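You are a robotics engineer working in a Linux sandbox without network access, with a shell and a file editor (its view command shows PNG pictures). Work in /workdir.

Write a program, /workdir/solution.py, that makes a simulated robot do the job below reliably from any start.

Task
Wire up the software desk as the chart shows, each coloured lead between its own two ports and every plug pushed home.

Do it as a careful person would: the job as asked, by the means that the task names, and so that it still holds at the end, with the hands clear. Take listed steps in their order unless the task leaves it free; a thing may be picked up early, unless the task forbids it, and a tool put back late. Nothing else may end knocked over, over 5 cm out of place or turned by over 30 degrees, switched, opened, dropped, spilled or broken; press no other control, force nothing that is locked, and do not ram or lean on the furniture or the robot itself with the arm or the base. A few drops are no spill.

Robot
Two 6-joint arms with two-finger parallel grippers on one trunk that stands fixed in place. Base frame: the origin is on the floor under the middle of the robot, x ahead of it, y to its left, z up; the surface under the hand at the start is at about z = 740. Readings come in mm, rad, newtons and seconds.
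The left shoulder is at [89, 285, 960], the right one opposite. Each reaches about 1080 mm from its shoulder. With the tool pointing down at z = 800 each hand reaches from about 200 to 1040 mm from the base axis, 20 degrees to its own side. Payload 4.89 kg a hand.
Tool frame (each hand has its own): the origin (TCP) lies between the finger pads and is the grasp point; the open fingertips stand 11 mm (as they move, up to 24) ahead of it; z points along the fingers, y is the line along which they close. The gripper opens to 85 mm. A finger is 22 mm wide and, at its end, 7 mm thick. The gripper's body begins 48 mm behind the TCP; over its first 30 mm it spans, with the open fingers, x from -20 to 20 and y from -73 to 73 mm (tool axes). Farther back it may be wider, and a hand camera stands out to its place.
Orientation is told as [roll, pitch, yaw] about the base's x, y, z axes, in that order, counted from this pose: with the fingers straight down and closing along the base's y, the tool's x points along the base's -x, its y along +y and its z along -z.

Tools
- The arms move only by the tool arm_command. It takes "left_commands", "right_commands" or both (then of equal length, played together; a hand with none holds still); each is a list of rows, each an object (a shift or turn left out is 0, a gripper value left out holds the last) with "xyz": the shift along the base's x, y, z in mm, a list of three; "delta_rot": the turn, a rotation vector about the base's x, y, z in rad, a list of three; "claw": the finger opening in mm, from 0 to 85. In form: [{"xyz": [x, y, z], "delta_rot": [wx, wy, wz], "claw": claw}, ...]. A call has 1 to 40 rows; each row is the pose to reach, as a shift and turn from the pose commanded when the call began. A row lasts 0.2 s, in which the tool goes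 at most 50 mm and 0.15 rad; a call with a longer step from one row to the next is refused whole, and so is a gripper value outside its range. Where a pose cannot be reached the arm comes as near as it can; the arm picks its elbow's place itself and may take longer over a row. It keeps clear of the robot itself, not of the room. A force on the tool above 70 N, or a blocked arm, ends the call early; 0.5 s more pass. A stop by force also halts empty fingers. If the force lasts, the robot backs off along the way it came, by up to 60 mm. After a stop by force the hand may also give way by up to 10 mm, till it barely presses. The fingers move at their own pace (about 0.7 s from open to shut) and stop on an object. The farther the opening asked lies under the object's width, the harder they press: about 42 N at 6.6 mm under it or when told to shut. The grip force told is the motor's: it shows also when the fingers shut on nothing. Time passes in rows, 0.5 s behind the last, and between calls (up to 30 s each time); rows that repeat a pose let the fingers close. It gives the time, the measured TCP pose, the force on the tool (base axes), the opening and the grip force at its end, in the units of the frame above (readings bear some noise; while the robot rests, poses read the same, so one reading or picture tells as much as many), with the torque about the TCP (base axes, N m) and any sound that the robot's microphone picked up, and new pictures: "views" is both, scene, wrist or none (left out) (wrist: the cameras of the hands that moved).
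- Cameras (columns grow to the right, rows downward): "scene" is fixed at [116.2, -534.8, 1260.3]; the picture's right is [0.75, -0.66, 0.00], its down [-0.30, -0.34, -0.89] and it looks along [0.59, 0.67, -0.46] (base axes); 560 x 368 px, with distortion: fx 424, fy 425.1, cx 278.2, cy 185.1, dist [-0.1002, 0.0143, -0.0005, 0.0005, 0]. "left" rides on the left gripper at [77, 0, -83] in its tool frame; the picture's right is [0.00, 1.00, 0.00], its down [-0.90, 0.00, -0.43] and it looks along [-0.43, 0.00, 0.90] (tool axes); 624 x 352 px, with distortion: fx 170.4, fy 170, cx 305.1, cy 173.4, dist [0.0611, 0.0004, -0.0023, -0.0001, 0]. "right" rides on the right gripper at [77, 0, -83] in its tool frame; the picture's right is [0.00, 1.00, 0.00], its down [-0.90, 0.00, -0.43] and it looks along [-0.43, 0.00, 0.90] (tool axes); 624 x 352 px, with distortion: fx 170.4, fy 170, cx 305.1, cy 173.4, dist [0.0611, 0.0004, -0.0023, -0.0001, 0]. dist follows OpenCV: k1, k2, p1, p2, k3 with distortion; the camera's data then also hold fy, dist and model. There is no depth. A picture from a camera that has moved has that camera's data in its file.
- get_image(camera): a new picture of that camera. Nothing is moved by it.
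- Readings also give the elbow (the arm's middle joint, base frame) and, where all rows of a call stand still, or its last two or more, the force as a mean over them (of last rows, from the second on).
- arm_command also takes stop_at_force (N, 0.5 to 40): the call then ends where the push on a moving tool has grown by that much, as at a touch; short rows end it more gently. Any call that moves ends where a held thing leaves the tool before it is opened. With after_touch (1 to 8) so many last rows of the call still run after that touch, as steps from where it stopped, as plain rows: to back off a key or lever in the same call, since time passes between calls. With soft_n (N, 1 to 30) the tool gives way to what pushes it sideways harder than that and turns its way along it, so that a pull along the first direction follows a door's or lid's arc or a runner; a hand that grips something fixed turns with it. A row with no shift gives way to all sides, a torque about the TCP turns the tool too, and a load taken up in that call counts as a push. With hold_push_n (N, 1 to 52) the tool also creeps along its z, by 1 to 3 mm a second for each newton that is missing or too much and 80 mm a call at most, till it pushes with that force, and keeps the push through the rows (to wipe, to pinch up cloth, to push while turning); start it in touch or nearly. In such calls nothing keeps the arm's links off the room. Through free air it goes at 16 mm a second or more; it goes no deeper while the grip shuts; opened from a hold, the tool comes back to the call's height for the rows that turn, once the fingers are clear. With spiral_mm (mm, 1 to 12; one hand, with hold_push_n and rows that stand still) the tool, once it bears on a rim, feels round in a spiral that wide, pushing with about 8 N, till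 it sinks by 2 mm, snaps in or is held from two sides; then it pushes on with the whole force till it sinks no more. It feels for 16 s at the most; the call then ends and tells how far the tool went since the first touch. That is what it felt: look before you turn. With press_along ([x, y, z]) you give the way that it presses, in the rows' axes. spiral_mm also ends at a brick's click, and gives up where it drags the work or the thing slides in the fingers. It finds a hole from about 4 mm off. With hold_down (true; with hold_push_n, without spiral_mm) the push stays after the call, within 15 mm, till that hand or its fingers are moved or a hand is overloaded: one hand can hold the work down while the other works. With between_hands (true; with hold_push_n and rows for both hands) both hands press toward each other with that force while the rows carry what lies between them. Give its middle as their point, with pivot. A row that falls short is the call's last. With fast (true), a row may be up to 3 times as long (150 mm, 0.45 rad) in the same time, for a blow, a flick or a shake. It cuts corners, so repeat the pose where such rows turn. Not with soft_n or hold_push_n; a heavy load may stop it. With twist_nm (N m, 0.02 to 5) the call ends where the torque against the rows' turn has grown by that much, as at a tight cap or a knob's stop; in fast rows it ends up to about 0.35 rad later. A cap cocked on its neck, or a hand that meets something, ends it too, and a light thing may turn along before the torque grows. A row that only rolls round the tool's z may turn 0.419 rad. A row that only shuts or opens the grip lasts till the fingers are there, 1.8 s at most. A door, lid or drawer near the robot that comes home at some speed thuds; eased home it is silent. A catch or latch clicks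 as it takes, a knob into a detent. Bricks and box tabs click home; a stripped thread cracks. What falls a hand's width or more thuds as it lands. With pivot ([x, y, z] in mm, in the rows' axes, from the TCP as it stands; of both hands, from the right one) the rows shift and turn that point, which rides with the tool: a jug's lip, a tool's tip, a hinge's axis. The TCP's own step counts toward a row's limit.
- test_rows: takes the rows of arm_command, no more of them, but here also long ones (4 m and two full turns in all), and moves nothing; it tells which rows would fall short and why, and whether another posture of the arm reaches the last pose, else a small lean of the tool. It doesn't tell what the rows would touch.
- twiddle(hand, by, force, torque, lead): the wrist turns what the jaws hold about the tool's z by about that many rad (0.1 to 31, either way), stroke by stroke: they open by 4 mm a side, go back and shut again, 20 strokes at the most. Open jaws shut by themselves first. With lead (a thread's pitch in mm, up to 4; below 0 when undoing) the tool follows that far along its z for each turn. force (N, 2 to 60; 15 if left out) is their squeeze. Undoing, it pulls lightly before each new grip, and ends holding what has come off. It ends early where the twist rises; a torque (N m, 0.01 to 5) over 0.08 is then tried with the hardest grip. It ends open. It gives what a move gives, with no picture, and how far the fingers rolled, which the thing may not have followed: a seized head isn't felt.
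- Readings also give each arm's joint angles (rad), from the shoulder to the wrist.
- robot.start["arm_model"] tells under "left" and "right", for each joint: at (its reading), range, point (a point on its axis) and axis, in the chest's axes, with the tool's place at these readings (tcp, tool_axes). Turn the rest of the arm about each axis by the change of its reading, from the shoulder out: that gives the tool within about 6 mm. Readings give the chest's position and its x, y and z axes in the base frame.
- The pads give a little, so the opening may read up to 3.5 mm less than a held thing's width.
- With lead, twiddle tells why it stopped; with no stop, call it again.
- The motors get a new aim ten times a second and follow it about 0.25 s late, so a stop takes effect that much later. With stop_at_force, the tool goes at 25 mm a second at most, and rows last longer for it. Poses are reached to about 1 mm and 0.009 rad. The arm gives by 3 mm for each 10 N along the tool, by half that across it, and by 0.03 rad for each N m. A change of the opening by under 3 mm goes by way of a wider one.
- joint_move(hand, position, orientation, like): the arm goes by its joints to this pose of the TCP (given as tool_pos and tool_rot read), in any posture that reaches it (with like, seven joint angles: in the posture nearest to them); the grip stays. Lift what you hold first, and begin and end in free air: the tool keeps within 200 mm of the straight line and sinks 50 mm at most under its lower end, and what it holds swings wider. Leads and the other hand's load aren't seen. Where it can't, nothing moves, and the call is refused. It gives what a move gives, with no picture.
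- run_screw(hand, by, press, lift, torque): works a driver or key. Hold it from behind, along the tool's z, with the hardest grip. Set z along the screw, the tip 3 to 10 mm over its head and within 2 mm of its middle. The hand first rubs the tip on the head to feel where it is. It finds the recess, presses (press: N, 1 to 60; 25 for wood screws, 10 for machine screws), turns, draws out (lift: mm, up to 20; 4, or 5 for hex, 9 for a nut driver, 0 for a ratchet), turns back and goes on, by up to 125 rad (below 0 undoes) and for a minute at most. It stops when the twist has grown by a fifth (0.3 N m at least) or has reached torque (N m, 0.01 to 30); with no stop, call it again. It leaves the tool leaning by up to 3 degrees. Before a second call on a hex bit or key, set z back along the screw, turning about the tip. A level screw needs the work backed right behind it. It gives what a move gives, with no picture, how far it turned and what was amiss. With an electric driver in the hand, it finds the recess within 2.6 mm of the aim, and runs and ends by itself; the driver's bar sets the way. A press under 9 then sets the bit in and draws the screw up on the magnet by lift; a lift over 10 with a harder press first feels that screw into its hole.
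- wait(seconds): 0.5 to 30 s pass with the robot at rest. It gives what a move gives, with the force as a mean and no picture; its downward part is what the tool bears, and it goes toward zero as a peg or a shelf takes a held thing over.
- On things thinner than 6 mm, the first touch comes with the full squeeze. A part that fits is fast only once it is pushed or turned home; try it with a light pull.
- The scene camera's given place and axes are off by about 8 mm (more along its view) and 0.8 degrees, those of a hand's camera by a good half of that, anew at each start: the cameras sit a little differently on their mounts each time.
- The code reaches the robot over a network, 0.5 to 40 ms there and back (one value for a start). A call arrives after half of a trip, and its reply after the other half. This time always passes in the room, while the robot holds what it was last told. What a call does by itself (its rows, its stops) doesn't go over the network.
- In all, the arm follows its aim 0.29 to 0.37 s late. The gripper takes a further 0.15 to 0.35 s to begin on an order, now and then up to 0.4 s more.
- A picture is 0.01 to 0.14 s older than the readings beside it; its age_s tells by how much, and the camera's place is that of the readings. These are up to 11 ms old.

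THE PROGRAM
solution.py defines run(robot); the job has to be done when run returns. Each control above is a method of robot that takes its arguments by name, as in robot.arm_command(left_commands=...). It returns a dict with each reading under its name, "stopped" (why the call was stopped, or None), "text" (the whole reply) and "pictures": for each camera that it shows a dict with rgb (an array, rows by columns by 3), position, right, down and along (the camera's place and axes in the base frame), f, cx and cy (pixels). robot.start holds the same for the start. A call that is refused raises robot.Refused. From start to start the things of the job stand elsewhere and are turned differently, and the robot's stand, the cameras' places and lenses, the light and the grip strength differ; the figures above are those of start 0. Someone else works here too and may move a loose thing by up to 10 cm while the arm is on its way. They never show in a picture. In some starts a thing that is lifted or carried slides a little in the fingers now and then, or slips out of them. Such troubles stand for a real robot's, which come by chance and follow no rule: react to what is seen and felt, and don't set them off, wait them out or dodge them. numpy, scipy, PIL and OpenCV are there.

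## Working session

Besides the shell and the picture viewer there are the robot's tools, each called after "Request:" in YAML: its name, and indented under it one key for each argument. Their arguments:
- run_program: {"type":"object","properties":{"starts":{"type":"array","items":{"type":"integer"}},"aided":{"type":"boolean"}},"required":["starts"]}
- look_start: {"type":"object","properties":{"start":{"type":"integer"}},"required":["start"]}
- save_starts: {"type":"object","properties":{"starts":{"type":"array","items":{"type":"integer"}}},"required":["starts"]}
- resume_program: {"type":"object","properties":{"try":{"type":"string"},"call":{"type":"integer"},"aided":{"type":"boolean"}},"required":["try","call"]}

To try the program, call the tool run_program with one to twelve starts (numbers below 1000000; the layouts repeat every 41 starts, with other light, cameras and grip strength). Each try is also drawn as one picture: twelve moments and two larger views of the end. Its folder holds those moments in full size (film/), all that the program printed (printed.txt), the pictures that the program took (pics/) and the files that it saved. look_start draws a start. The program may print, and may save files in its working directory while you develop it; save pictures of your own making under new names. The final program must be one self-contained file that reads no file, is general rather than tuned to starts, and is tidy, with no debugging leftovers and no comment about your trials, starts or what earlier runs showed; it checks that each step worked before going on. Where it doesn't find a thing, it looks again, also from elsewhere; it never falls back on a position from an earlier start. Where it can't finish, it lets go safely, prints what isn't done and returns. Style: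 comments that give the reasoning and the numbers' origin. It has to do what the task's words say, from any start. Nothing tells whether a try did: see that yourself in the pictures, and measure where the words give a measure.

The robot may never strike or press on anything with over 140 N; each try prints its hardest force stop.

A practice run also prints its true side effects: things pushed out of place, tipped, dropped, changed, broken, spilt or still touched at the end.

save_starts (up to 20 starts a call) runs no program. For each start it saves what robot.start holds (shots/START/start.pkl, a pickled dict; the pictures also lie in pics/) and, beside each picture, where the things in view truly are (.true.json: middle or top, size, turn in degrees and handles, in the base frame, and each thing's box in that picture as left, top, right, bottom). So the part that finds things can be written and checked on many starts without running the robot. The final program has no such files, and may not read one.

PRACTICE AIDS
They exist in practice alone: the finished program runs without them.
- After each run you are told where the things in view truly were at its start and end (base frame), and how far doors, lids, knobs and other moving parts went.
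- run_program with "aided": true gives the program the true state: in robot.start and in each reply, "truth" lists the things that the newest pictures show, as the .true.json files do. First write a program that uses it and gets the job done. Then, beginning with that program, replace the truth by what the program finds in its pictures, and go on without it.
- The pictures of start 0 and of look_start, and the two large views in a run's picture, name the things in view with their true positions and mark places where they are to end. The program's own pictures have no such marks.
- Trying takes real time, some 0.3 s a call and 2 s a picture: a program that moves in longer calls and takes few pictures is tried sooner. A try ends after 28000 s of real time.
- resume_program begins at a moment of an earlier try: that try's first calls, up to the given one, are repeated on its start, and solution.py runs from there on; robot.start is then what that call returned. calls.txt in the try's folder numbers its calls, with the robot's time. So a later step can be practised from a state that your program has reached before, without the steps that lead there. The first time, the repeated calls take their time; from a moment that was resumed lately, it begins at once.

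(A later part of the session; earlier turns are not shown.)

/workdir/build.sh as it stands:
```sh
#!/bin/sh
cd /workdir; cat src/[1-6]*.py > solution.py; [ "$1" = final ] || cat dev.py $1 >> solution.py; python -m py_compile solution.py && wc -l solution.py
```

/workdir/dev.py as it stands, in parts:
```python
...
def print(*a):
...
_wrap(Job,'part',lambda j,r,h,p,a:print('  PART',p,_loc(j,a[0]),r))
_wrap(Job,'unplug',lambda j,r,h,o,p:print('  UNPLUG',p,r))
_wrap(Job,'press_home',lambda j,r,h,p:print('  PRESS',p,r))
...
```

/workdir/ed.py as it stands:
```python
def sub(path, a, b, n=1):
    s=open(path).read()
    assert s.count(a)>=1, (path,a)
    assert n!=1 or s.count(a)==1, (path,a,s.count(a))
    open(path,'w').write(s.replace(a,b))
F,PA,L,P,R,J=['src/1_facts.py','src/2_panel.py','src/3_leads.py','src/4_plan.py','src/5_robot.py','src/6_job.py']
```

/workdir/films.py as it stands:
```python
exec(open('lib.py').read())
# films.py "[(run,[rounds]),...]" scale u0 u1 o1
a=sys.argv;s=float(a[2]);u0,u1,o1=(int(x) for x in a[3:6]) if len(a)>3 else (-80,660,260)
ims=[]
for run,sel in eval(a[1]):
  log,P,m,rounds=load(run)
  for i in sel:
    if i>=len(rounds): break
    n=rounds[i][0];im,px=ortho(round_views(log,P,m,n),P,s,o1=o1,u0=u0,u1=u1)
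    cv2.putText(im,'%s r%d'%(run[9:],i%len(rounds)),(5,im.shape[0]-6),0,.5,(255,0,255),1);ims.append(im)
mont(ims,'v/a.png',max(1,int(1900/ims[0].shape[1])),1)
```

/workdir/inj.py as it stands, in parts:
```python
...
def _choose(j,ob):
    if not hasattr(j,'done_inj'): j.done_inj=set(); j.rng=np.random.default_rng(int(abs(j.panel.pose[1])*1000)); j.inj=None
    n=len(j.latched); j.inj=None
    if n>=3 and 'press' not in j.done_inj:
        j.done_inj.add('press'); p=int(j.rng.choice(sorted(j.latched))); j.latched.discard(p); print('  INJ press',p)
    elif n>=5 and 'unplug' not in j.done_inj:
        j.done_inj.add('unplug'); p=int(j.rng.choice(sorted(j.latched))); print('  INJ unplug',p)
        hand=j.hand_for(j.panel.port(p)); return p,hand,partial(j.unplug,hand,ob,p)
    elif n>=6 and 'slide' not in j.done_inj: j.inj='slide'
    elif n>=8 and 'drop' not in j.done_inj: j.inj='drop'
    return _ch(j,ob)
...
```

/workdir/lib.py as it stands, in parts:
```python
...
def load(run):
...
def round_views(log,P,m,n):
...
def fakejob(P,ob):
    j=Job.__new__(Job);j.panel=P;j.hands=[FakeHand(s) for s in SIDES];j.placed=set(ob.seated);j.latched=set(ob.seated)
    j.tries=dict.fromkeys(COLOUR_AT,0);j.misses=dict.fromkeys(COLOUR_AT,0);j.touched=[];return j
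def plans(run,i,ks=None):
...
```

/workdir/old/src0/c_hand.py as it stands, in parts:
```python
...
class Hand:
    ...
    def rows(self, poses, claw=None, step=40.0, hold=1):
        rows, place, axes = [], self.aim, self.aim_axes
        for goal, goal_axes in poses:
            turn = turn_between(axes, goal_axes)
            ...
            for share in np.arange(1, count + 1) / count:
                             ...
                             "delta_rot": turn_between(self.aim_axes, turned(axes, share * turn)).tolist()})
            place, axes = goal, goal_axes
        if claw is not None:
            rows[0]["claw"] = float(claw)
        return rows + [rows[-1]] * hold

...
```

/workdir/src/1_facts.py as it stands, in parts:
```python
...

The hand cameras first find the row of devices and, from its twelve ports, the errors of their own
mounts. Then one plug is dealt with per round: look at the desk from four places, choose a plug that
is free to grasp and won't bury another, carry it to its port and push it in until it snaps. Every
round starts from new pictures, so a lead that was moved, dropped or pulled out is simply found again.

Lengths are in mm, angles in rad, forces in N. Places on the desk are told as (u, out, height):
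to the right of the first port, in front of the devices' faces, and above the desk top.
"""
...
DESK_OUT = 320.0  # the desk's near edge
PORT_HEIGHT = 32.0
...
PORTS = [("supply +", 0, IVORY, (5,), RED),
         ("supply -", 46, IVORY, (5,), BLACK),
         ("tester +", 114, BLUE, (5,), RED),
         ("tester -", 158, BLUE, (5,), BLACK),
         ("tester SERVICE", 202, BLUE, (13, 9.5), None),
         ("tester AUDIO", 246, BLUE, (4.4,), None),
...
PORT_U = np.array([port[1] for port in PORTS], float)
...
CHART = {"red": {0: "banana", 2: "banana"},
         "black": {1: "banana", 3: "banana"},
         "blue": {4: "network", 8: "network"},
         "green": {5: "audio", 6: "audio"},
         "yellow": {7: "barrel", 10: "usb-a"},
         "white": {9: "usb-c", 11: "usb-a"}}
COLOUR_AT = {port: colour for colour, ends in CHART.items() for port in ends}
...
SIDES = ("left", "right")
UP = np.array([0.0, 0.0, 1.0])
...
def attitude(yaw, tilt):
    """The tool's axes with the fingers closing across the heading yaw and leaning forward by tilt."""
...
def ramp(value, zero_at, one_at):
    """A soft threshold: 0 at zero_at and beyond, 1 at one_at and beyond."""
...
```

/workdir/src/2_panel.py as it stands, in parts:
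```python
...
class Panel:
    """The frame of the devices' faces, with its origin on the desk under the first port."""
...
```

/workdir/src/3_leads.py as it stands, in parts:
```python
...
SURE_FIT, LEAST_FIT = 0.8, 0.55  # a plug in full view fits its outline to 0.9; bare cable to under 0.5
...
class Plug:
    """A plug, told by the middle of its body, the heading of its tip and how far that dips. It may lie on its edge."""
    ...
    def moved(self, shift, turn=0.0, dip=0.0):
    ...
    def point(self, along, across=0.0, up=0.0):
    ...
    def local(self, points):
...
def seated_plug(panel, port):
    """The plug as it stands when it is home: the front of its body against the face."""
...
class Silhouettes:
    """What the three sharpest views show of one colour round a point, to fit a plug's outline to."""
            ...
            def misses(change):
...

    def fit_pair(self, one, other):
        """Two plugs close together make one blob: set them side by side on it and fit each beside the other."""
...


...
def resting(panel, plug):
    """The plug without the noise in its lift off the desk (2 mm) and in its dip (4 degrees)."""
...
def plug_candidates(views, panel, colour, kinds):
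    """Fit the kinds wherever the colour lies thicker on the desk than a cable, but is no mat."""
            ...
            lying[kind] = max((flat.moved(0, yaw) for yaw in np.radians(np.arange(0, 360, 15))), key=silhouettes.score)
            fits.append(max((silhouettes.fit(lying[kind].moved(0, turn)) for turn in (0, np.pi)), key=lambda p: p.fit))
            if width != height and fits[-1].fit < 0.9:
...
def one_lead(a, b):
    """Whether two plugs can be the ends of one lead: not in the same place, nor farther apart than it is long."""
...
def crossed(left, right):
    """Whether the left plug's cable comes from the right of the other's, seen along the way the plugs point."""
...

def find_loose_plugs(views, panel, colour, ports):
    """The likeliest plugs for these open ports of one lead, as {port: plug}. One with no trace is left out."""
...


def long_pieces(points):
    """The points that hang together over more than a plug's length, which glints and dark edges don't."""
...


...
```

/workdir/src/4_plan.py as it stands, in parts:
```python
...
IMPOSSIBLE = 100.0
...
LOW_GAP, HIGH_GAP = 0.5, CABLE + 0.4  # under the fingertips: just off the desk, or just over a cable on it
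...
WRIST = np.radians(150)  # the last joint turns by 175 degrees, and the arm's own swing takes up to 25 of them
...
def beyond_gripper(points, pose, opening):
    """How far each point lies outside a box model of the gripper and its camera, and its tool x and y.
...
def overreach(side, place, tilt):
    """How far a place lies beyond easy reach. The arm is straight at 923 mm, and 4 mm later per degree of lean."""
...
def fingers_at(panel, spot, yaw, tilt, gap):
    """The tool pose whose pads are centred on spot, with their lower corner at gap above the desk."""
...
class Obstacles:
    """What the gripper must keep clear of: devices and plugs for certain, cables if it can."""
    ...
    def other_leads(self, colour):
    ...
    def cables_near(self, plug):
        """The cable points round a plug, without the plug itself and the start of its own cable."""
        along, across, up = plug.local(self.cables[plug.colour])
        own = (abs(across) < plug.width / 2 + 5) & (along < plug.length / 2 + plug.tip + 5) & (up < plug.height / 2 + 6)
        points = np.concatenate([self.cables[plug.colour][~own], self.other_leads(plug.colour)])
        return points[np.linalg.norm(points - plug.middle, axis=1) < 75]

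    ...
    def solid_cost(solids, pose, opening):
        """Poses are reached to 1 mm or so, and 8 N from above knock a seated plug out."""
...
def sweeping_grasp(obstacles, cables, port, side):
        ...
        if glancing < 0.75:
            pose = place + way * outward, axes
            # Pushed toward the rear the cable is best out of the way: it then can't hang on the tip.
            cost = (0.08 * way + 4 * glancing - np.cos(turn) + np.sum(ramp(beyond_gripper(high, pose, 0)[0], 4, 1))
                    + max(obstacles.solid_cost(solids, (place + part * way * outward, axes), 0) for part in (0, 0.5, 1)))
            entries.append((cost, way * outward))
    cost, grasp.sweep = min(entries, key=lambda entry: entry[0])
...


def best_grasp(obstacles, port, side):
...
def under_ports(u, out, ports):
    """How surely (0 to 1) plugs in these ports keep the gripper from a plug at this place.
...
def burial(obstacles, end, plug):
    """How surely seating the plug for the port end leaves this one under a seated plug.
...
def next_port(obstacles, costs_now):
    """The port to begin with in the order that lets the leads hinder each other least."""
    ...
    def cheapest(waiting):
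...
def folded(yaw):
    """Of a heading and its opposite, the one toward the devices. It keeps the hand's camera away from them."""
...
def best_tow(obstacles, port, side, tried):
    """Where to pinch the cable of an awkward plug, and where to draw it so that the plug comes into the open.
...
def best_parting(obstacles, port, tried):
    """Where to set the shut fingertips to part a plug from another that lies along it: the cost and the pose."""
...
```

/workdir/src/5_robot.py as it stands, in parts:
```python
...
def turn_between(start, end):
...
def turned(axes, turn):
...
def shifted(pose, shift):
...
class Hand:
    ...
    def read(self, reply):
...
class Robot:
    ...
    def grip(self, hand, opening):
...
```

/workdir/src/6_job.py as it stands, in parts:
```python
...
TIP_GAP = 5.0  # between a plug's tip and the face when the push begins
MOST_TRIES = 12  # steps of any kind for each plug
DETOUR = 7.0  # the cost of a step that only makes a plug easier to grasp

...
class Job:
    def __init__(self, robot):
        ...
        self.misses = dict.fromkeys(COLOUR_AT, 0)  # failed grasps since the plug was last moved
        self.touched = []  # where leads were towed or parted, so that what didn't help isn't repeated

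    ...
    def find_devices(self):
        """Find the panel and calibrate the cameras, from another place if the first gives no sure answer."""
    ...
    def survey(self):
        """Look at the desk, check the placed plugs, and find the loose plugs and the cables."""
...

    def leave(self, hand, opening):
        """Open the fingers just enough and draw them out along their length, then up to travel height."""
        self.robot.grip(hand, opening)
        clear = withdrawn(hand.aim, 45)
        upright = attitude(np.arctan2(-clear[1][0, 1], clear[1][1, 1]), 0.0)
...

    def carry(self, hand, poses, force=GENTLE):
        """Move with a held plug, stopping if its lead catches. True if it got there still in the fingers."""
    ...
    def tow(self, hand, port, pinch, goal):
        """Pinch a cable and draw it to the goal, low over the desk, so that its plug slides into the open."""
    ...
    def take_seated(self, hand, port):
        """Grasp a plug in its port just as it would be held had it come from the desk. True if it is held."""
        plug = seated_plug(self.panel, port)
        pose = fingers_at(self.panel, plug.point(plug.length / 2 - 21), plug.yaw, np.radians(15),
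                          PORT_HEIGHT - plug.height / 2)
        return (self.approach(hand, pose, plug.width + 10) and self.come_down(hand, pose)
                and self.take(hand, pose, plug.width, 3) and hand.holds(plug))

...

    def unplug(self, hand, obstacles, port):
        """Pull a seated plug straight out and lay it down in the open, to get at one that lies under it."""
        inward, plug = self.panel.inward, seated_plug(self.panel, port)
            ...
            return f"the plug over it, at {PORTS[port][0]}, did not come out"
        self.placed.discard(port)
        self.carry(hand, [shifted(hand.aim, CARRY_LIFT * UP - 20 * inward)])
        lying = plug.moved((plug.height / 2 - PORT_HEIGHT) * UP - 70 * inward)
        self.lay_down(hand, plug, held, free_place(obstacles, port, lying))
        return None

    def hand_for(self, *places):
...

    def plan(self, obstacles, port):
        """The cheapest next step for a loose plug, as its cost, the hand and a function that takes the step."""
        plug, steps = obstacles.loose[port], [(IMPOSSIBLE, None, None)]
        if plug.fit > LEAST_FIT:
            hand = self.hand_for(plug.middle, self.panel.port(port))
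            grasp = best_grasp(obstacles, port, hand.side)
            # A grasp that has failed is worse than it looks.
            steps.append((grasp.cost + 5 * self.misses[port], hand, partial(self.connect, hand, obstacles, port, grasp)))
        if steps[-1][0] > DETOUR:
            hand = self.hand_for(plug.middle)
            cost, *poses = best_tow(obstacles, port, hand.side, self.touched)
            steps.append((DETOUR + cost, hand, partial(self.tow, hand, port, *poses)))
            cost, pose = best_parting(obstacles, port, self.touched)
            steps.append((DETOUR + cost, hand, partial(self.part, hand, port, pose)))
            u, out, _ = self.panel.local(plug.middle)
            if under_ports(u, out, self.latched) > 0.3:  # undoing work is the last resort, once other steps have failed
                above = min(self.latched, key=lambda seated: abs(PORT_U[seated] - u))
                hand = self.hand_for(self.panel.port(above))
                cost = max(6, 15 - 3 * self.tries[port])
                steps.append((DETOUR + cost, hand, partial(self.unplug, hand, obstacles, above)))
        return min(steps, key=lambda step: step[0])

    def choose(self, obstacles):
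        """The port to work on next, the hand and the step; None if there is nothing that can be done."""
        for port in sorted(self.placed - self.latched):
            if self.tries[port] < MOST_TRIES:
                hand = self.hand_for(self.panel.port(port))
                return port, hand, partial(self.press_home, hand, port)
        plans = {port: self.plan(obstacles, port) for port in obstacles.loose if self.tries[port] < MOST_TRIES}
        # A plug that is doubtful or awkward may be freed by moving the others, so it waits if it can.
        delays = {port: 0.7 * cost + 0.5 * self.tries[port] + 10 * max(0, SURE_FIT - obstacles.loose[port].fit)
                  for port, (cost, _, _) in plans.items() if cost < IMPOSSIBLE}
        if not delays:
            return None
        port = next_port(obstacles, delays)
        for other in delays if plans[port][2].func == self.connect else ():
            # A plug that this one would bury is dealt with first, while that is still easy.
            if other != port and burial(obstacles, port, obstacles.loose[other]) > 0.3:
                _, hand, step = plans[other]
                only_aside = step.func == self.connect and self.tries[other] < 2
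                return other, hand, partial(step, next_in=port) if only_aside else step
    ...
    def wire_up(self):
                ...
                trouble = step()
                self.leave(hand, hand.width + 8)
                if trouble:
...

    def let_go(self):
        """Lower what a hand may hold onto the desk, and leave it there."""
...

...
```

View /workdir/v/a.png

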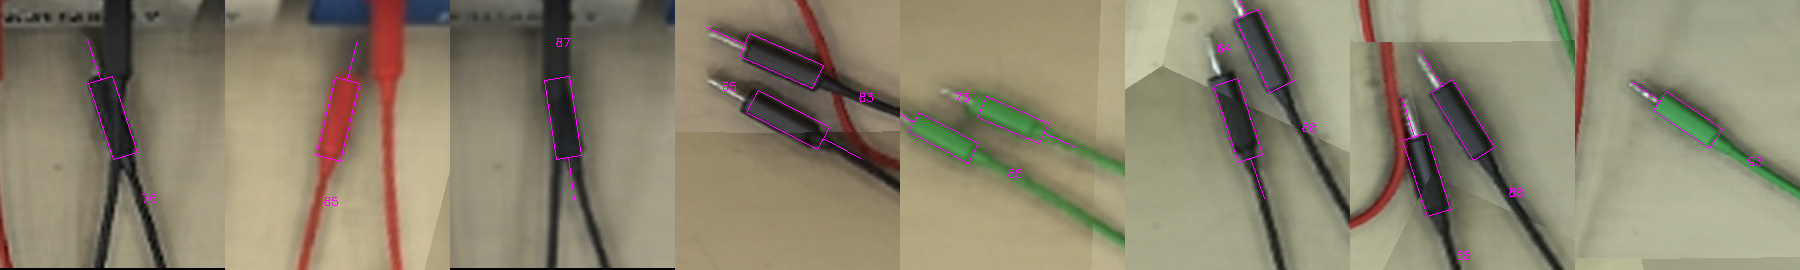

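```bash
cd /workdir && cat > e2.py <<'E'
exec(open('ed.py').read())
sub(L,'''    def fit_pair(self, one, other):''','''    def fit_either_way(self, start, beside=None):
        """The same with the tip at either end. Plugs seldom point at the robot, so that has to fit better by 0.1."""
        return max((self.fit(start.moved(0, turn), beside) for turn in (0, np.pi)),
                   key=lambda plug: plug.fit + 0.05 * np.cos(plug.yaw))

    def fit_pair(self, one, other):''')
sub(L,'''fits.append(max((silhouettes.fit(lying[kind].moved(0, turn)) for turn in (0, np.pi)), key=lambda p: p.fit))''','''fits.append(silhouettes.fit_either_way(lying[kind]))''')
a=open(L).read();i=a.index('def find_loose_plugs');j=a.index('def long_pieces')
a=a[:i]+'''def likeliest_ends(panel, colour, ports, candidates):
    """The candidates that best serve as the plugs for these open ports of one lead, as {port: plug}."""
    seated = [seated_plug(panel, port) for port in CHART[colour] if port not in ports]
    best, best_fit = {}, 0.0
    for choice in permutations(candidates + [None] * len(ports), len(ports)):
        found = {port: plug for port, plug in zip(ports, choice) if plug}
        plugs = list(found.values())
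        if any(plug.kind != CHART[colour][port] for port, plug in found.items()):
            continue
        if len(plugs + seated) == 2 and not one_lead(*plugs, *seated):
            continue
        # Of two like plugs the left one goes to the left port, so that the lead isn't crossed.
        if len(plugs) == 2 and plugs[0].kind == plugs[1].kind and crossed(*plugs):
            continue
        fit = sum(plug.fit ** 4 for plug in plugs)  # so that one sure plug outweighs two doubtful ones
        if fit > best_fit:
            best, best_fit = found, fit
    return best


def find_loose_plugs(views, panel, colour, ports):
    """The plugs for these open ports of one lead, as {port: plug}. One with no trace is left out."""
    candidates = [plug for plug in plug_candidates(views, panel, colour, [CHART[colour][port] for port in ports])
                  if plug.fit > 0.1 and panel.local(plug.middle)[1] < DESK_OUT]
    found = likeliest_ends(panel, colour, ports, candidates)
    pair = list(found.values())
    if len(pair) == 2 and np.linalg.norm(pair[0].middle - pair[1].middle) < 40:
        # Each lies in the margin that the other's outline wants bare, and may have turned its fit round.
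        for k in (0, 1):
            pair[k] = Silhouettes(views, colour, pair[k].middle).fit_either_way(pair[k], pair[1 - k])
        found = likeliest_ends(panel, colour, ports, candidates + pair)
    return {port: resting(panel, plug) for port, plug in found.items()}


'''+a[j:]
open(L,'w').write(a)
sub(P,'''        """The cable points round a plug, without the plug itself and the start of its own cable."""''','''        """The cables and other plugs' metal tips round a plug, without itself and the start of its own cable."""''')
sub(P,'''        points = np.concatenate([self.cables[plug.colour][~own], self.other_leads(plug.colour)])
''','''        tips = [other.point(other.length / 2 + np.arange(other.tip)) for other in self.loose.values()
                if other is not plug and other.fit > LEAST_FIT]
        points = np.concatenate([self.cables[plug.colour][~own], self.other_leads(plug.colour)] + tips)
''')
E
python e2.py; cat > c5.py <<'E'
exec(open('lib.py').read())
from multiprocessing import Pool
def work(run):
    log,P,m,rounds=load(run);out=[];last={}
    for i,(n,seated,loose) in enumerate(rounds):
        for c,ports in CHART.items():
            if c=='white' or not all(k in loose for k in ports): continue
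            tr=[t for t in log[n-1].get('truth') or [] if t['name'].startswith(c) and 'plug' in t['name']]
            if len(tr)!=2 or np.linalg.norm(np.subtract(tr[0]['centre'],tr[1]['centre']))>33: continue
            key=np.array([t['centre'] for t in tr])
            if c in last and abs(last[c]-key).max()<2 and i%3: continue
            last[c]=key
            vs=round_views(log,P,m,n)
            new=find_loose_plugs(vs,P,c,list(ports));old=[Plug(*loose[k]) for k in ports]
            def err(ps):
                e=[]
                for t in tr:
                    p=min(ps,key=lambda p:np.linalg.norm((p.point(p.tip/2)-t['centre'])[:2]))
                    e.append((np.linalg.norm((p.point(p.tip/2)-t['centre'])[:2]),abs((t['yaw']+90-np.degrees(p.yaw)+180)%360-180)))
                return np.max(e,0)
            out.append((run,i,c,err(old),err(list(new.values())),[round(p.fit,2) for p in new.values()]))
    return out
R=sum(Pool(2).map(work,[f[5:-8] for f in sorted(glob.glob('runs/01[89]_*/log.pkl'))],1),[])
for r in R:
    if max(r[3][0],r[4][0])>4 or max(r[3][1],r[4][1])>10: print(r[:3],r[3].round(),r[4].round(),r[5])
print(len(R),np.median([r[3] for r in R],0),np.median([r[4] for r in R],0))
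E
time python c5.py
```

```text
('018_start11', 13, 'black') [4. 0.] [4. 0.] [np.float64(0.71), np.float64(0.77)]
('018_start11', 14, 'black') [ 19. 179.] [3. 1.] [np.float64(0.79), np.float64(0.84)]
('018_start57', 4, 'green') [ 18. 179.] [1. 0.] [np.float64(0.86), np.float64(0.91)]
('018_start57', 6, 'green') [ 19. 179.] [1. 1.] [np.float64(0.86), np.float64(0.91)]
('019_start53', 2, 'black') [ 21. 180.] [2. 1.] [np.float64(0.84), np.float64(0.85)]
('019_start53', 3, 'black') [ 20. 179.] [1. 1.] [np.float64(0.84), np.float64(0.89)]
('019_start53', 5, 'black') [ 20. 179.] [1. 0.] [np.float64(0.85), np.float64(0.89)]
('019_start53', 6, 'black') [ 21. 179.] [1. 0.] [np.float64(0.84), np.float64(0.89)]
('019_start53', 9, 'black') [ 21. 180.] [1. 1.] [np.float64(0.88), np.float64(0.9)]
73 [1.27629285 1.0970768 ] [1.12400077 0.94642274]
real	3m20.562s
user	5m45.166s
sys	0m6.633s
```

```bash
cd /workdir && cat > e3.py <<'E'
exec(open('ed.py').read())
sub(J,'''MOST_TRIES = 12  # steps of any kind for each plug
''','''MOST_STEPS = 72  # six for each plug, where one or two are usually enough
''')
sub(J,'''        self.touched = []''','''        self.pulled_for = {}  # for a port whose plug was pulled out again, the port whose plug lay under it
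        self.touched = []''')
sub(J,'''    def leave(self, hand, opening):
        """Open the fingers just enough and draw them out along their length, then up to travel height."""
        self.robot.grip(hand, opening)
''','''    def leave(self, hand):
        """Open the fingers and draw them out along their length, then up to travel height.

        Near the ports they open just enough. In the open they make room for a plug's length, or its
        springy cable may wedge it across between them.
        """
        self.robot.grip(hand, hand.width + 8 + 18 * ramp(self.panel.local(hand.place)[1], 65, 90))
''')
a=open(J).read().replace('self.leave(hand, hand.width + 8)','self.leave(hand)');open(J,'w').write(a)
sub(J,'''    def unplug(self, hand, obstacles, port):
        """Pull a seated plug straight out and lay it down in the open, to get at one that lies under it."""''','''    def unplug(self, hand, obstacles, port, buried):
        """Pull a seated plug straight out and lay it down in the open, to get at the one for the port buried."""''')
sub(J,'''        self.placed.discard(port)
        self.carry(hand, [shifted(hand.aim''','''        self.placed.discard(port)
        self.pulled_for[port] = buried
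        self.pulled_for.pop(buried, None)
        self.carry(hand, [shifted(hand.aim''')
a=open(J).read();i=a.index('    def plan(self');j=a.index('    def let_go')
a=a[:i]+'''    def plan(self, obstacles, port):
        """The cheapest next step for a loose plug, as its cost, the hand and a function that takes the step."""
        plug, steps = obstacles.loose[port], [(IMPOSSIBLE, None, None)]
        if plug.fit > LEAST_FIT:
            hand = self.hand_for(plug.middle, self.panel.port(port))
            grasp = best_grasp(obstacles, port, hand.side)
            # A grasp that has failed is worse than it looks, and so is one that only serves to turn the plug.
            cost = grasp.cost + 5 * self.misses[port] + 3 * (plug.on_edge or abs(plug.yaw) > WRIST)
            steps.append((cost, hand, partial(self.connect, hand, obstacles, port, grasp)))
        if steps[-1][0] > DETOUR:
            hand = self.hand_for(plug.middle)
            cost, *poses = best_tow(obstacles, port, hand.side, self.touched)
            steps.append((DETOUR + cost, hand, partial(self.tow, hand, port, *poses)))
            cost, pose = best_parting(obstacles, port, self.touched)
            steps.append((DETOUR + cost, hand, partial(self.part, hand, port, pose)))
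            u, out, _ = self.panel.local(plug.middle)
            if under_ports(u, out, self.latched) > 0.3:
                above = min(self.latched, key=lambda seated: abs(PORT_U[seated] - u))
                hand = self.hand_for(self.panel.port(above))
                # Undoing work comes after other steps have failed, and last of all if it only swaps the two again.
                cost = max(6, 15 - 3 * self.tries[port]) + 15 * (self.pulled_for.get(port) == above)
                steps.append((DETOUR + cost, hand, partial(self.unplug, hand, obstacles, above, port)))
        return min(steps, key=lambda step: step[0])

    def delay(self, obstacles, port, cost):
        """How much a plug should wait: one that is doubtful or awkward may be freed by moving the others."""
        doubt = 10 * max(0, SURE_FIT - obstacles.loose[port].fit)
        return 0.7 * cost + doubt + 0.7 * self.tries[port] + 15 * (self.pulled_for.get(port) in obstacles.loose)

    def choose(self, obstacles):
        """The port to work on next, the hand and the step; None if there is nothing that can be done."""
        plans = {port: self.plan(obstacles, port) for port in obstacles.loose}
        delays = {port: self.delay(obstacles, port, cost) for port, (cost, _, _) in plans.items() if cost < IMPOSSIBLE}
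        for port in sorted(self.placed - self.latched, key=self.tries.get):
            if self.tries[port] < 6 or not delays:
                hand = self.hand_for(self.panel.port(port))
                return port, hand, partial(self.press_home, hand, port)
        if not delays:
            return None
        port = next_port(obstacles, delays)
        for other in delays if plans[port][2].func == self.connect else ():
            # A plug that this one would bury is dealt with first, while that is still easy.
            if other != port and self.tries[other] < 6 and burial(obstacles, port, obstacles.loose[other]) > 0.3:
                _, hand, step = plans[other]
                only_aside = step.func == self.connect and self.tries[other] < 2
                return other, hand, partial(step, next_in=port) if only_aside else step
        return port, *plans[port][1:]

    def wire_up(self):
        if not self.find_devices():
            print("The devices were not found.")
            return
        idle = 0
        while idle < 3:  # fresh pictures may show a way that the last ones didn't
            obstacles = self.survey()
            if len(self.latched) == len(PORTS) or sum(self.tries.values()) == MOST_STEPS:
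                return
            choice = self.choose(obstacles)
            idle = 0 if choice else idle + 1
            if choice:
                port, hand, step = choice
                self.tries[port] += 1
                trouble = step()
                self.leave(hand)
                if trouble:
                    print(f"The {COLOUR_AT[port]} plug for {PORTS[port][0]}: {trouble}.")

'''+a[j:]
open(J,'w').write(a)
E
python e3.py; sed -i "s/lambda j,r,h,o,p:print('  UNPLUG',p,r)/lambda j,r,h,o,p,b:print('  UNPLUG',p,'for',b,r)/" dev.py; sed -i "s/partial(j.unplug,hand,ob,p)/partial(j.unplug,hand,ob,p,-1)/" inj.py; sed -i 's/j.touched=\[\];return j/j.touched=[];j.pulled_for={};return j/' lib.py; ./build.sh; python t17.py "[('019_start53',i) for i in (12,14,15,20,37,38,43)]"; python films.py "[('019_start53',range(36,44))]" 1.5 140 440 280
```

```text
1669 solution.py
019_start53 12 -> 6 right connect {}  (8s 1s) at [188.  69.   8.] y46 d12 cost 13.3 sw 0
019_start53 14 -> 5 left unplug {}  (11s 1s) at [199.  50.   7.] y32 d8
019_start53 15 -> 1 left connect {}  (15s 2s) at [194. 249.   5.] y79 d0 cost 2.4 sw 0
019_start53 20 -> 4 left connect {}  (13s 2s) at [179. 106.   7.] y41 d5 cost 7.0 sw 0
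019_start53 37 -> 4 left connect {}  (13s 0s) at [176.  25.   8.] y40 d0 cost 5.1 sw 0
019_start53 38 -> 4 right unplug {}  (9s 1s) at [254.  24.  18.] y18 d32
019_start53 43 -> 4 right tow {}  (11s 1s) at [257.  23.  15.] y17 d30
```

View /workdir/v/a.png

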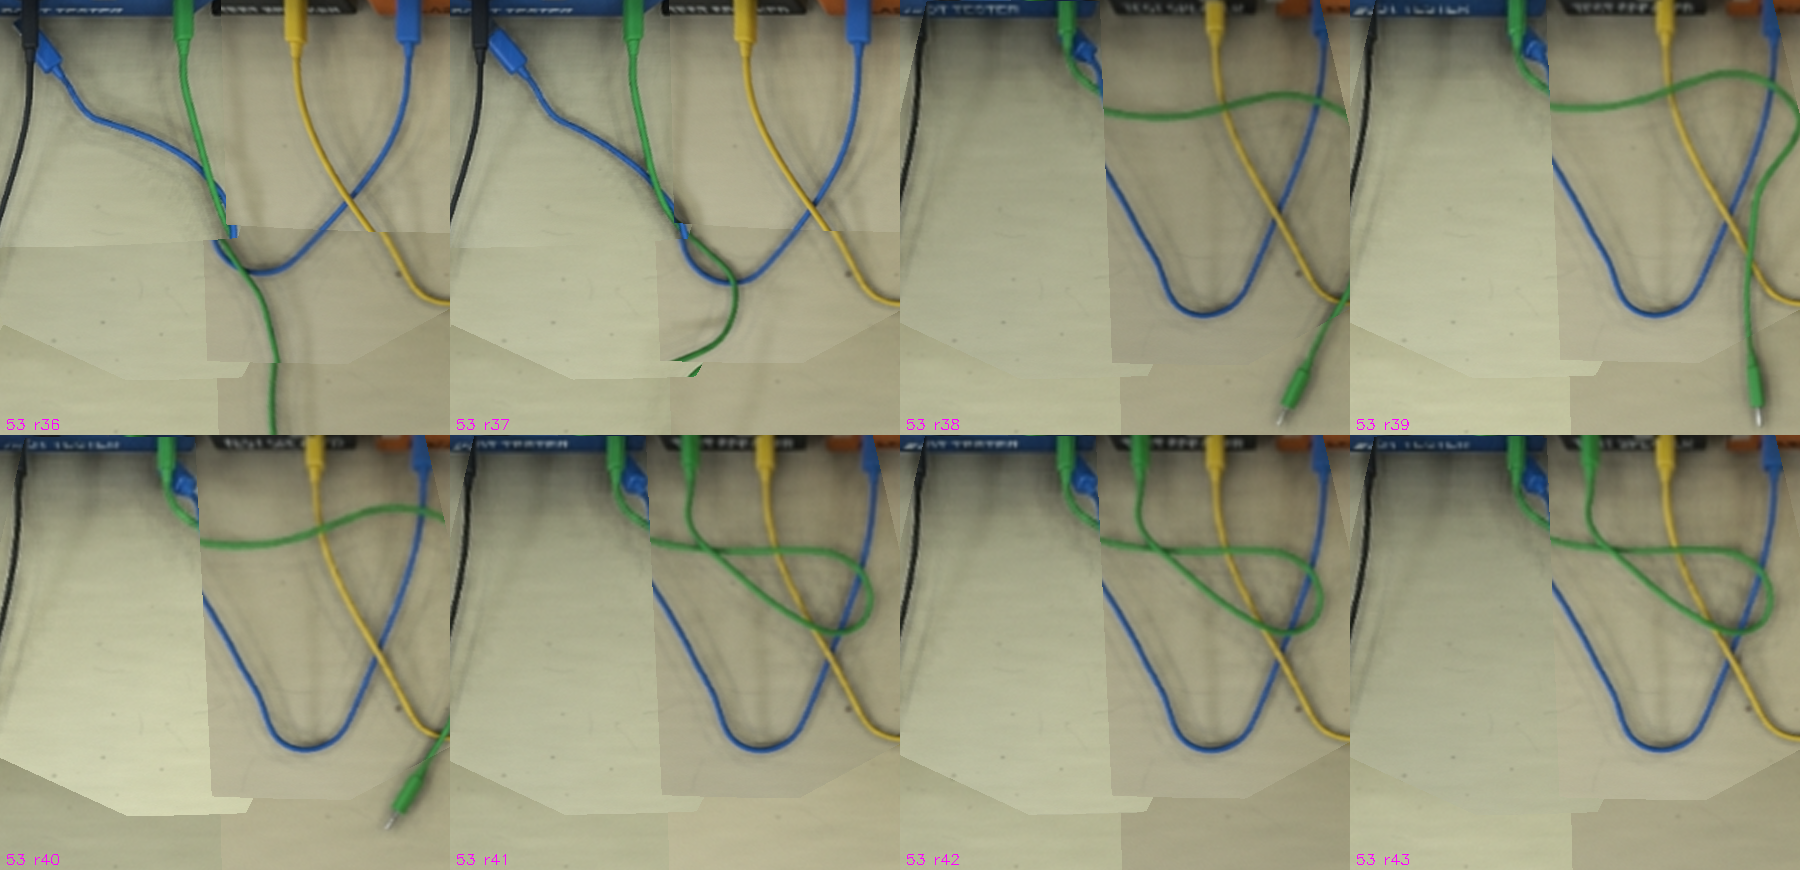

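```bash
cd /workdir && ./build.sh final && awk 'length>120{print FILENAME":"FNR": "length": "$0}' src/*.py; python -m pyflakes solution.py 2>&1 | head; python -m pycodestyle --max-line-length=120 solution.py 2>&1 | head; python - <<'E'
import ast,re,collections
s=open('solution.py').read();t=ast.parse(s)
names=collections.Counter(re.findall(r'[A-Za-z_]\w*',re.sub(r'#.*','',s)))
for n in ast.walk(t):
    if isinstance(n,(ast.FunctionDef,ast.ClassDef)) and names[n.name]<2 and not n.name.startswith('__'): print('unused def',n.name)
    if isinstance(n,ast.Name) and isinstance(n.ctx,ast.Store) and names[n.id]<2: print('unused',n.id,n.lineno)
    if isinstance(n,ast.Attribute) and isinstance(n.ctx,ast.Store) and names[n.attr]<2: print('unused attr',n.attr,n.lineno)
    if isinstance(n,ast.alias) and names[(n.asname or n.name).split('.')[-1]]<2: print('unused import',n.name)
    if isinstance(n,ast.FunctionDef):
        loads={m.id for m in ast.walk(n) if isinstance(m,ast.Name) and isinstance(m.ctx,ast.Load)}
        for a in [a.arg for a in n.args.args]+[m.id for m in ast.walk(n) if isinstance(m,ast.Name) and isinstance(m.ctx,ast.Store)]:
            if a not in loads and a not in('_','self'): print('unused in',n.name,a)
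L=s.split('\n')
for i,l in enumerate(L):
    if l.startswith('# ----') and not L[i-1].startswith('#'): print(i,[bool(x) for x in L[i-3:i]])
E
```

```text
1610 solution.py
src/3_leads.py:328: 122:         ahead = (back > step / 2) & (back < 2.5 * step) & (abs(aside) < 3 + 0.5 * back) & (abs(q[:, 2]) < 10 + 2 * unseen)
src/4_plan.py:69: 121:         return panel.port(port) + (along - self.back) * panel.inward + up * UP, attitude(panel.yaw, self.tilt + plug.dip)
src/4_plan.py:188: 121:                     + max(obstacles.solid_cost(solids, (place + part * way * outward, axes), 0) for part in (0, 0.5, 1)))
src/4_plan.py:288: 124:         return sum(hinders(colour, done.intersection(CHART[colour]), plug) for colour in CHART) + cheapest(waiting - {port})
src/4_plan.py:298: 121:     """The cost of leaving the plug for port at this place: it wants 25 mm of bare desk round it, away from the ports."""
src/4_plan.py:304: 122:     too_far = min(max(overreach(side, place, 0) for place in (plug.middle, obstacles.panel.port(port))) for side in SIDES)
src/4_plan.py:319: 121:         apart = (place.middle - other_end) @ obstacles.panel.along * np.sign(port - other)  # below 0 the lead is crossed
src/4_plan.py:382: 122:                 best = min(best, (cost, fingers_at(panel, spot, folded(yaw), 0.0, LOW_GAP), pose), key=lambda tow: tow[0])
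src/5_robot.py:57: 121:         self.aim = goal[0] + trust * (self.place - goal[0]), turned(goal[1], trust * turn_between(goal[1], self.pose[1]))
python3.13: No module named pyflakes
python3.13: No module named pycodestyle
unused def run
22 [True, True, False]
101 [True, False, False]
291 [True, False, False]
658 [True, False, False]
1061 [True, False, False]
1178 [True, False, False]
```

```bash
cd /workdir && grep -A3 EDGE runs/01[4-9]*/dev.txt | cut -c1-190 | head -30; cat > e4.py <<'E'
exec(open('ed.py').read())
sub(F,'''The hand cameras first find the row of devices and, from its twelve ports, the errors of their own
mounts. Then one plug is dealt with per round: look at the desk from four places, choose a plug that
is free to grasp and won't bury another, carry it to its port and push it in until it snaps. Every
round starts from new pictures, so a lead that was moved, dropped or pulled out is simply found again.
''','''The hand cameras first find the row of devices and, from its twelve ports, the errors of their own
mounts. Then the work goes in rounds: look at the desk from six places, choose a plug that is free to
grasp and won't bury another, carry it to its port and push it in until it snaps. A plug that can't be
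grasped is freed first: a cable is swept off it, a neighbour is parted from it, or it is towed out by its
own cable; only as a last resort is a plug above it pulled out again. Every round starts from new
pictures, so a lead that was moved, dropped or pulled out is simply found again.
''')
sub(L,'''        ahead = (back > step / 2) & (back < 2.5 * step) & (abs(aside) < 3 + 0.5 * back) & (abs(q[:, 2]) < 10 + 2 * unseen)
''','''        # The cable goes on within a cone of about 27 degrees, and at much the same height.
        ahead = (back > step / 2) & (back < 2.5 * step) & (abs(aside) < 3 + 0.5 * back)
        ahead &= abs(q[:, 2]) < 10 + 2 * unseen
''')
sub(P,'''        return panel.port(port) + (along - self.back) * panel.inward + up * UP, attitude(panel.yaw, self.tilt + plug.dip)
''','''        place = panel.port(port) + (along - self.back) * panel.inward + up * UP
        return place, attitude(panel.yaw, self.tilt + plug.dip)
''')
sub(P,'''            pose = place + way * outward, axes
            # Pushed toward the rear the cable is best out of the way: it then can't hang on the tip.
            cost = (0.08 * way + 4 * glancing - np.cos(turn) + np.sum(ramp(beyond_gripper(high, pose, 0)[0], 4, 1))
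                    + max(obstacles.solid_cost(solids, (place + part * way * outward, axes), 0) for part in (0, 0.5, 1)))
''','''            poses = [(place + part * way * outward, axes) for part in (1, 0.5, 0)]
            landing = np.sum(ramp(beyond_gripper(high, poses[0], 0)[0], 4, 1))
            # Pushed toward the rear the cable is best out of the way: it then can't hang on the tip.
            cost = (0.08 * way + 4 * glancing - np.cos(turn) + landing
                    + max(obstacles.solid_cost(solids, pose, 0) for pose in poses))
''')
sub(P,'''        return sum(hinders(colour, done.intersection(CHART[colour]), plug) for colour in CHART) + cheapest(waiting - {port})
''','''        cost = sum(hinders(colour, done.intersection(CHART[colour]), plug) for colour in CHART)
        return cost + cheapest(waiting - {port})
''')
sub(P,'''"""The cost of leaving the plug for port at this place: it wants 25 mm of bare desk round it, away from the ports."""''',
 '''"""The cost of leaving the plug for port at this place. It wants 25 mm of bare desk round it, off the ports."""''')
sub(P,'''    too_far = min(max(overreach(side, place, 0) for place in (plug.middle, obstacles.panel.port(port))) for side in SIDES)
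''','''    places = plug.middle, obstacles.panel.port(port)
    too_far = min(max(overreach(side, place, 0) for place in places) for side in SIDES)
''')
sub(P,'''        apart = (place.middle - other_end) @ obstacles.panel.along * np.sign(port - other)  # below 0 the lead is crossed
''','''        apart = (place.middle - other_end) @ obstacles.panel.along * np.sign(port - other)  # below 0: a crossed lead
''')
sub(P,'''                best = min(best, (cost, fingers_at(panel, spot, folded(yaw), 0.0, LOW_GAP), pose), key=lambda tow: tow[0])
''','''                pinch = fingers_at(panel, spot, folded(yaw), 0.0, LOW_GAP)
                best = min(best, (cost, pinch, pose), key=lambda tow: tow[0])
''')
sub(R,'''        self.aim = goal[0] + trust * (self.place - goal[0]), turned(goal[1], trust * turn_between(goal[1], self.pose[1]))
''','''        place, axes = goal
        self.aim = place + trust * (self.place - place), turned(axes, trust * turn_between(axes, self.pose[1]))
''')
sub(J,'''        """Grasp a plug in its port just as it would be held had it come from the desk. True if it is held."""
''','''        """Grasp a plug in its port just as it would be held had it come from the desk. True if it is held.

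        21 mm behind the body's front and leaning by 15 degrees, the gripper clears the tallest device.
        """
''')
sub(J,'''        for port in sorted(self.placed - self.latched, key=self.tries.get):
            if self.tries[port] < 6 or not delays:''','''        for port in sorted(self.placed - self.latched, key=self.tries.get):
            if self.tries[port] < PATIENCE or not delays:''')
sub(J,'''            if other != port and self.tries[other] < 6 and burial(obstacles, port, obstacles.loose[other]) > 0.3:''',
'''            if other != port and self.tries[other] < PATIENCE and burial(obstacles, port, obstacles.loose[other]) > 0.3:''')
sub(J,'''MOST_STEPS = 72  # six for each plug, where one or two are usually enough
''','''PATIENCE = 6  # a plug usually takes one or two steps; after this many it no longer goes ahead of the others
MOST_STEPS = PATIENCE * len(PORTS)
''')
E
python e4.py; ./build.sh final && awk 'length>120{print FILENAME":"FNR": "length": "$0}' src/*.py; ./build.sh; python t17.py "[('018_start48',9),('018_start57',3),('018_start43',12)]"
```

```text
runs/016_start12/dev.txt:  connect 9 white right (426,118,4) yaw 47 EDGE| gap 0.5 sweep [-9.  8.] back 16.5 tilt 10 sw 0 open 22 cost 7.1
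runs/016_start12/dev.txt-    take #181 True off [-0.3  0.5  1. ] w 12.0 F [-0.4, -0.5, 0.5]
runs/016_start12/dev.txt-     #185 the right tool went since the first touch: [7.9, 0.4, 2.3] | heard: snap | stopped in row 3 (right hand): sank
runs/016_start12/dev.txt-    insert #185 True past home [2.7 0.1 2. ] w 12.0
1624 solution.py
1683 solution.py
018_start48 9 -> 3 left connect {}  (9s 2s) at [-1. 95.  5.] y9 d0 cost 9.4 sw 0
018_start57 3 -> 6 right connect {'next_in': 4}  (16s 2s) at [238.  32.   4.] y38 d0 cost 3.3 sw 0 to [275.  97.   4.] y38
018_start43 12 -> 11 right connect {}  (10s 1s) at [348. 167.   6.] y-29 d0 cost 13.0 sw 0
```

```bash
cd /workdir && python - <<'E'
exec(open('lib.py').read())
P=Panel(800,200,740,0)
for port in range(12):
    ob=Obstacles(P,set(range(12))-{port},{},{})
    plug=seated_plug(P,port)
    pose=fingers_at(P,plug.point(plug.length/2-21),plug.yaw,np.radians(15),PORT_HEIGHT-plug.height/2)
    print(port,beyond_gripper(ob.fixed,pose,plug.width+10)[0].min().round(1),end='; ')
E
./build.sh inj.py
```

```text
0 8.6; 1 8.6; 2 8.8; 3 8.8; 4 8.8; 5 8.8; 6 9.4; 7 9.4; 8 8.3; 9 8.7; 10 8.3; 11 8.3; 1708 solution.py
```

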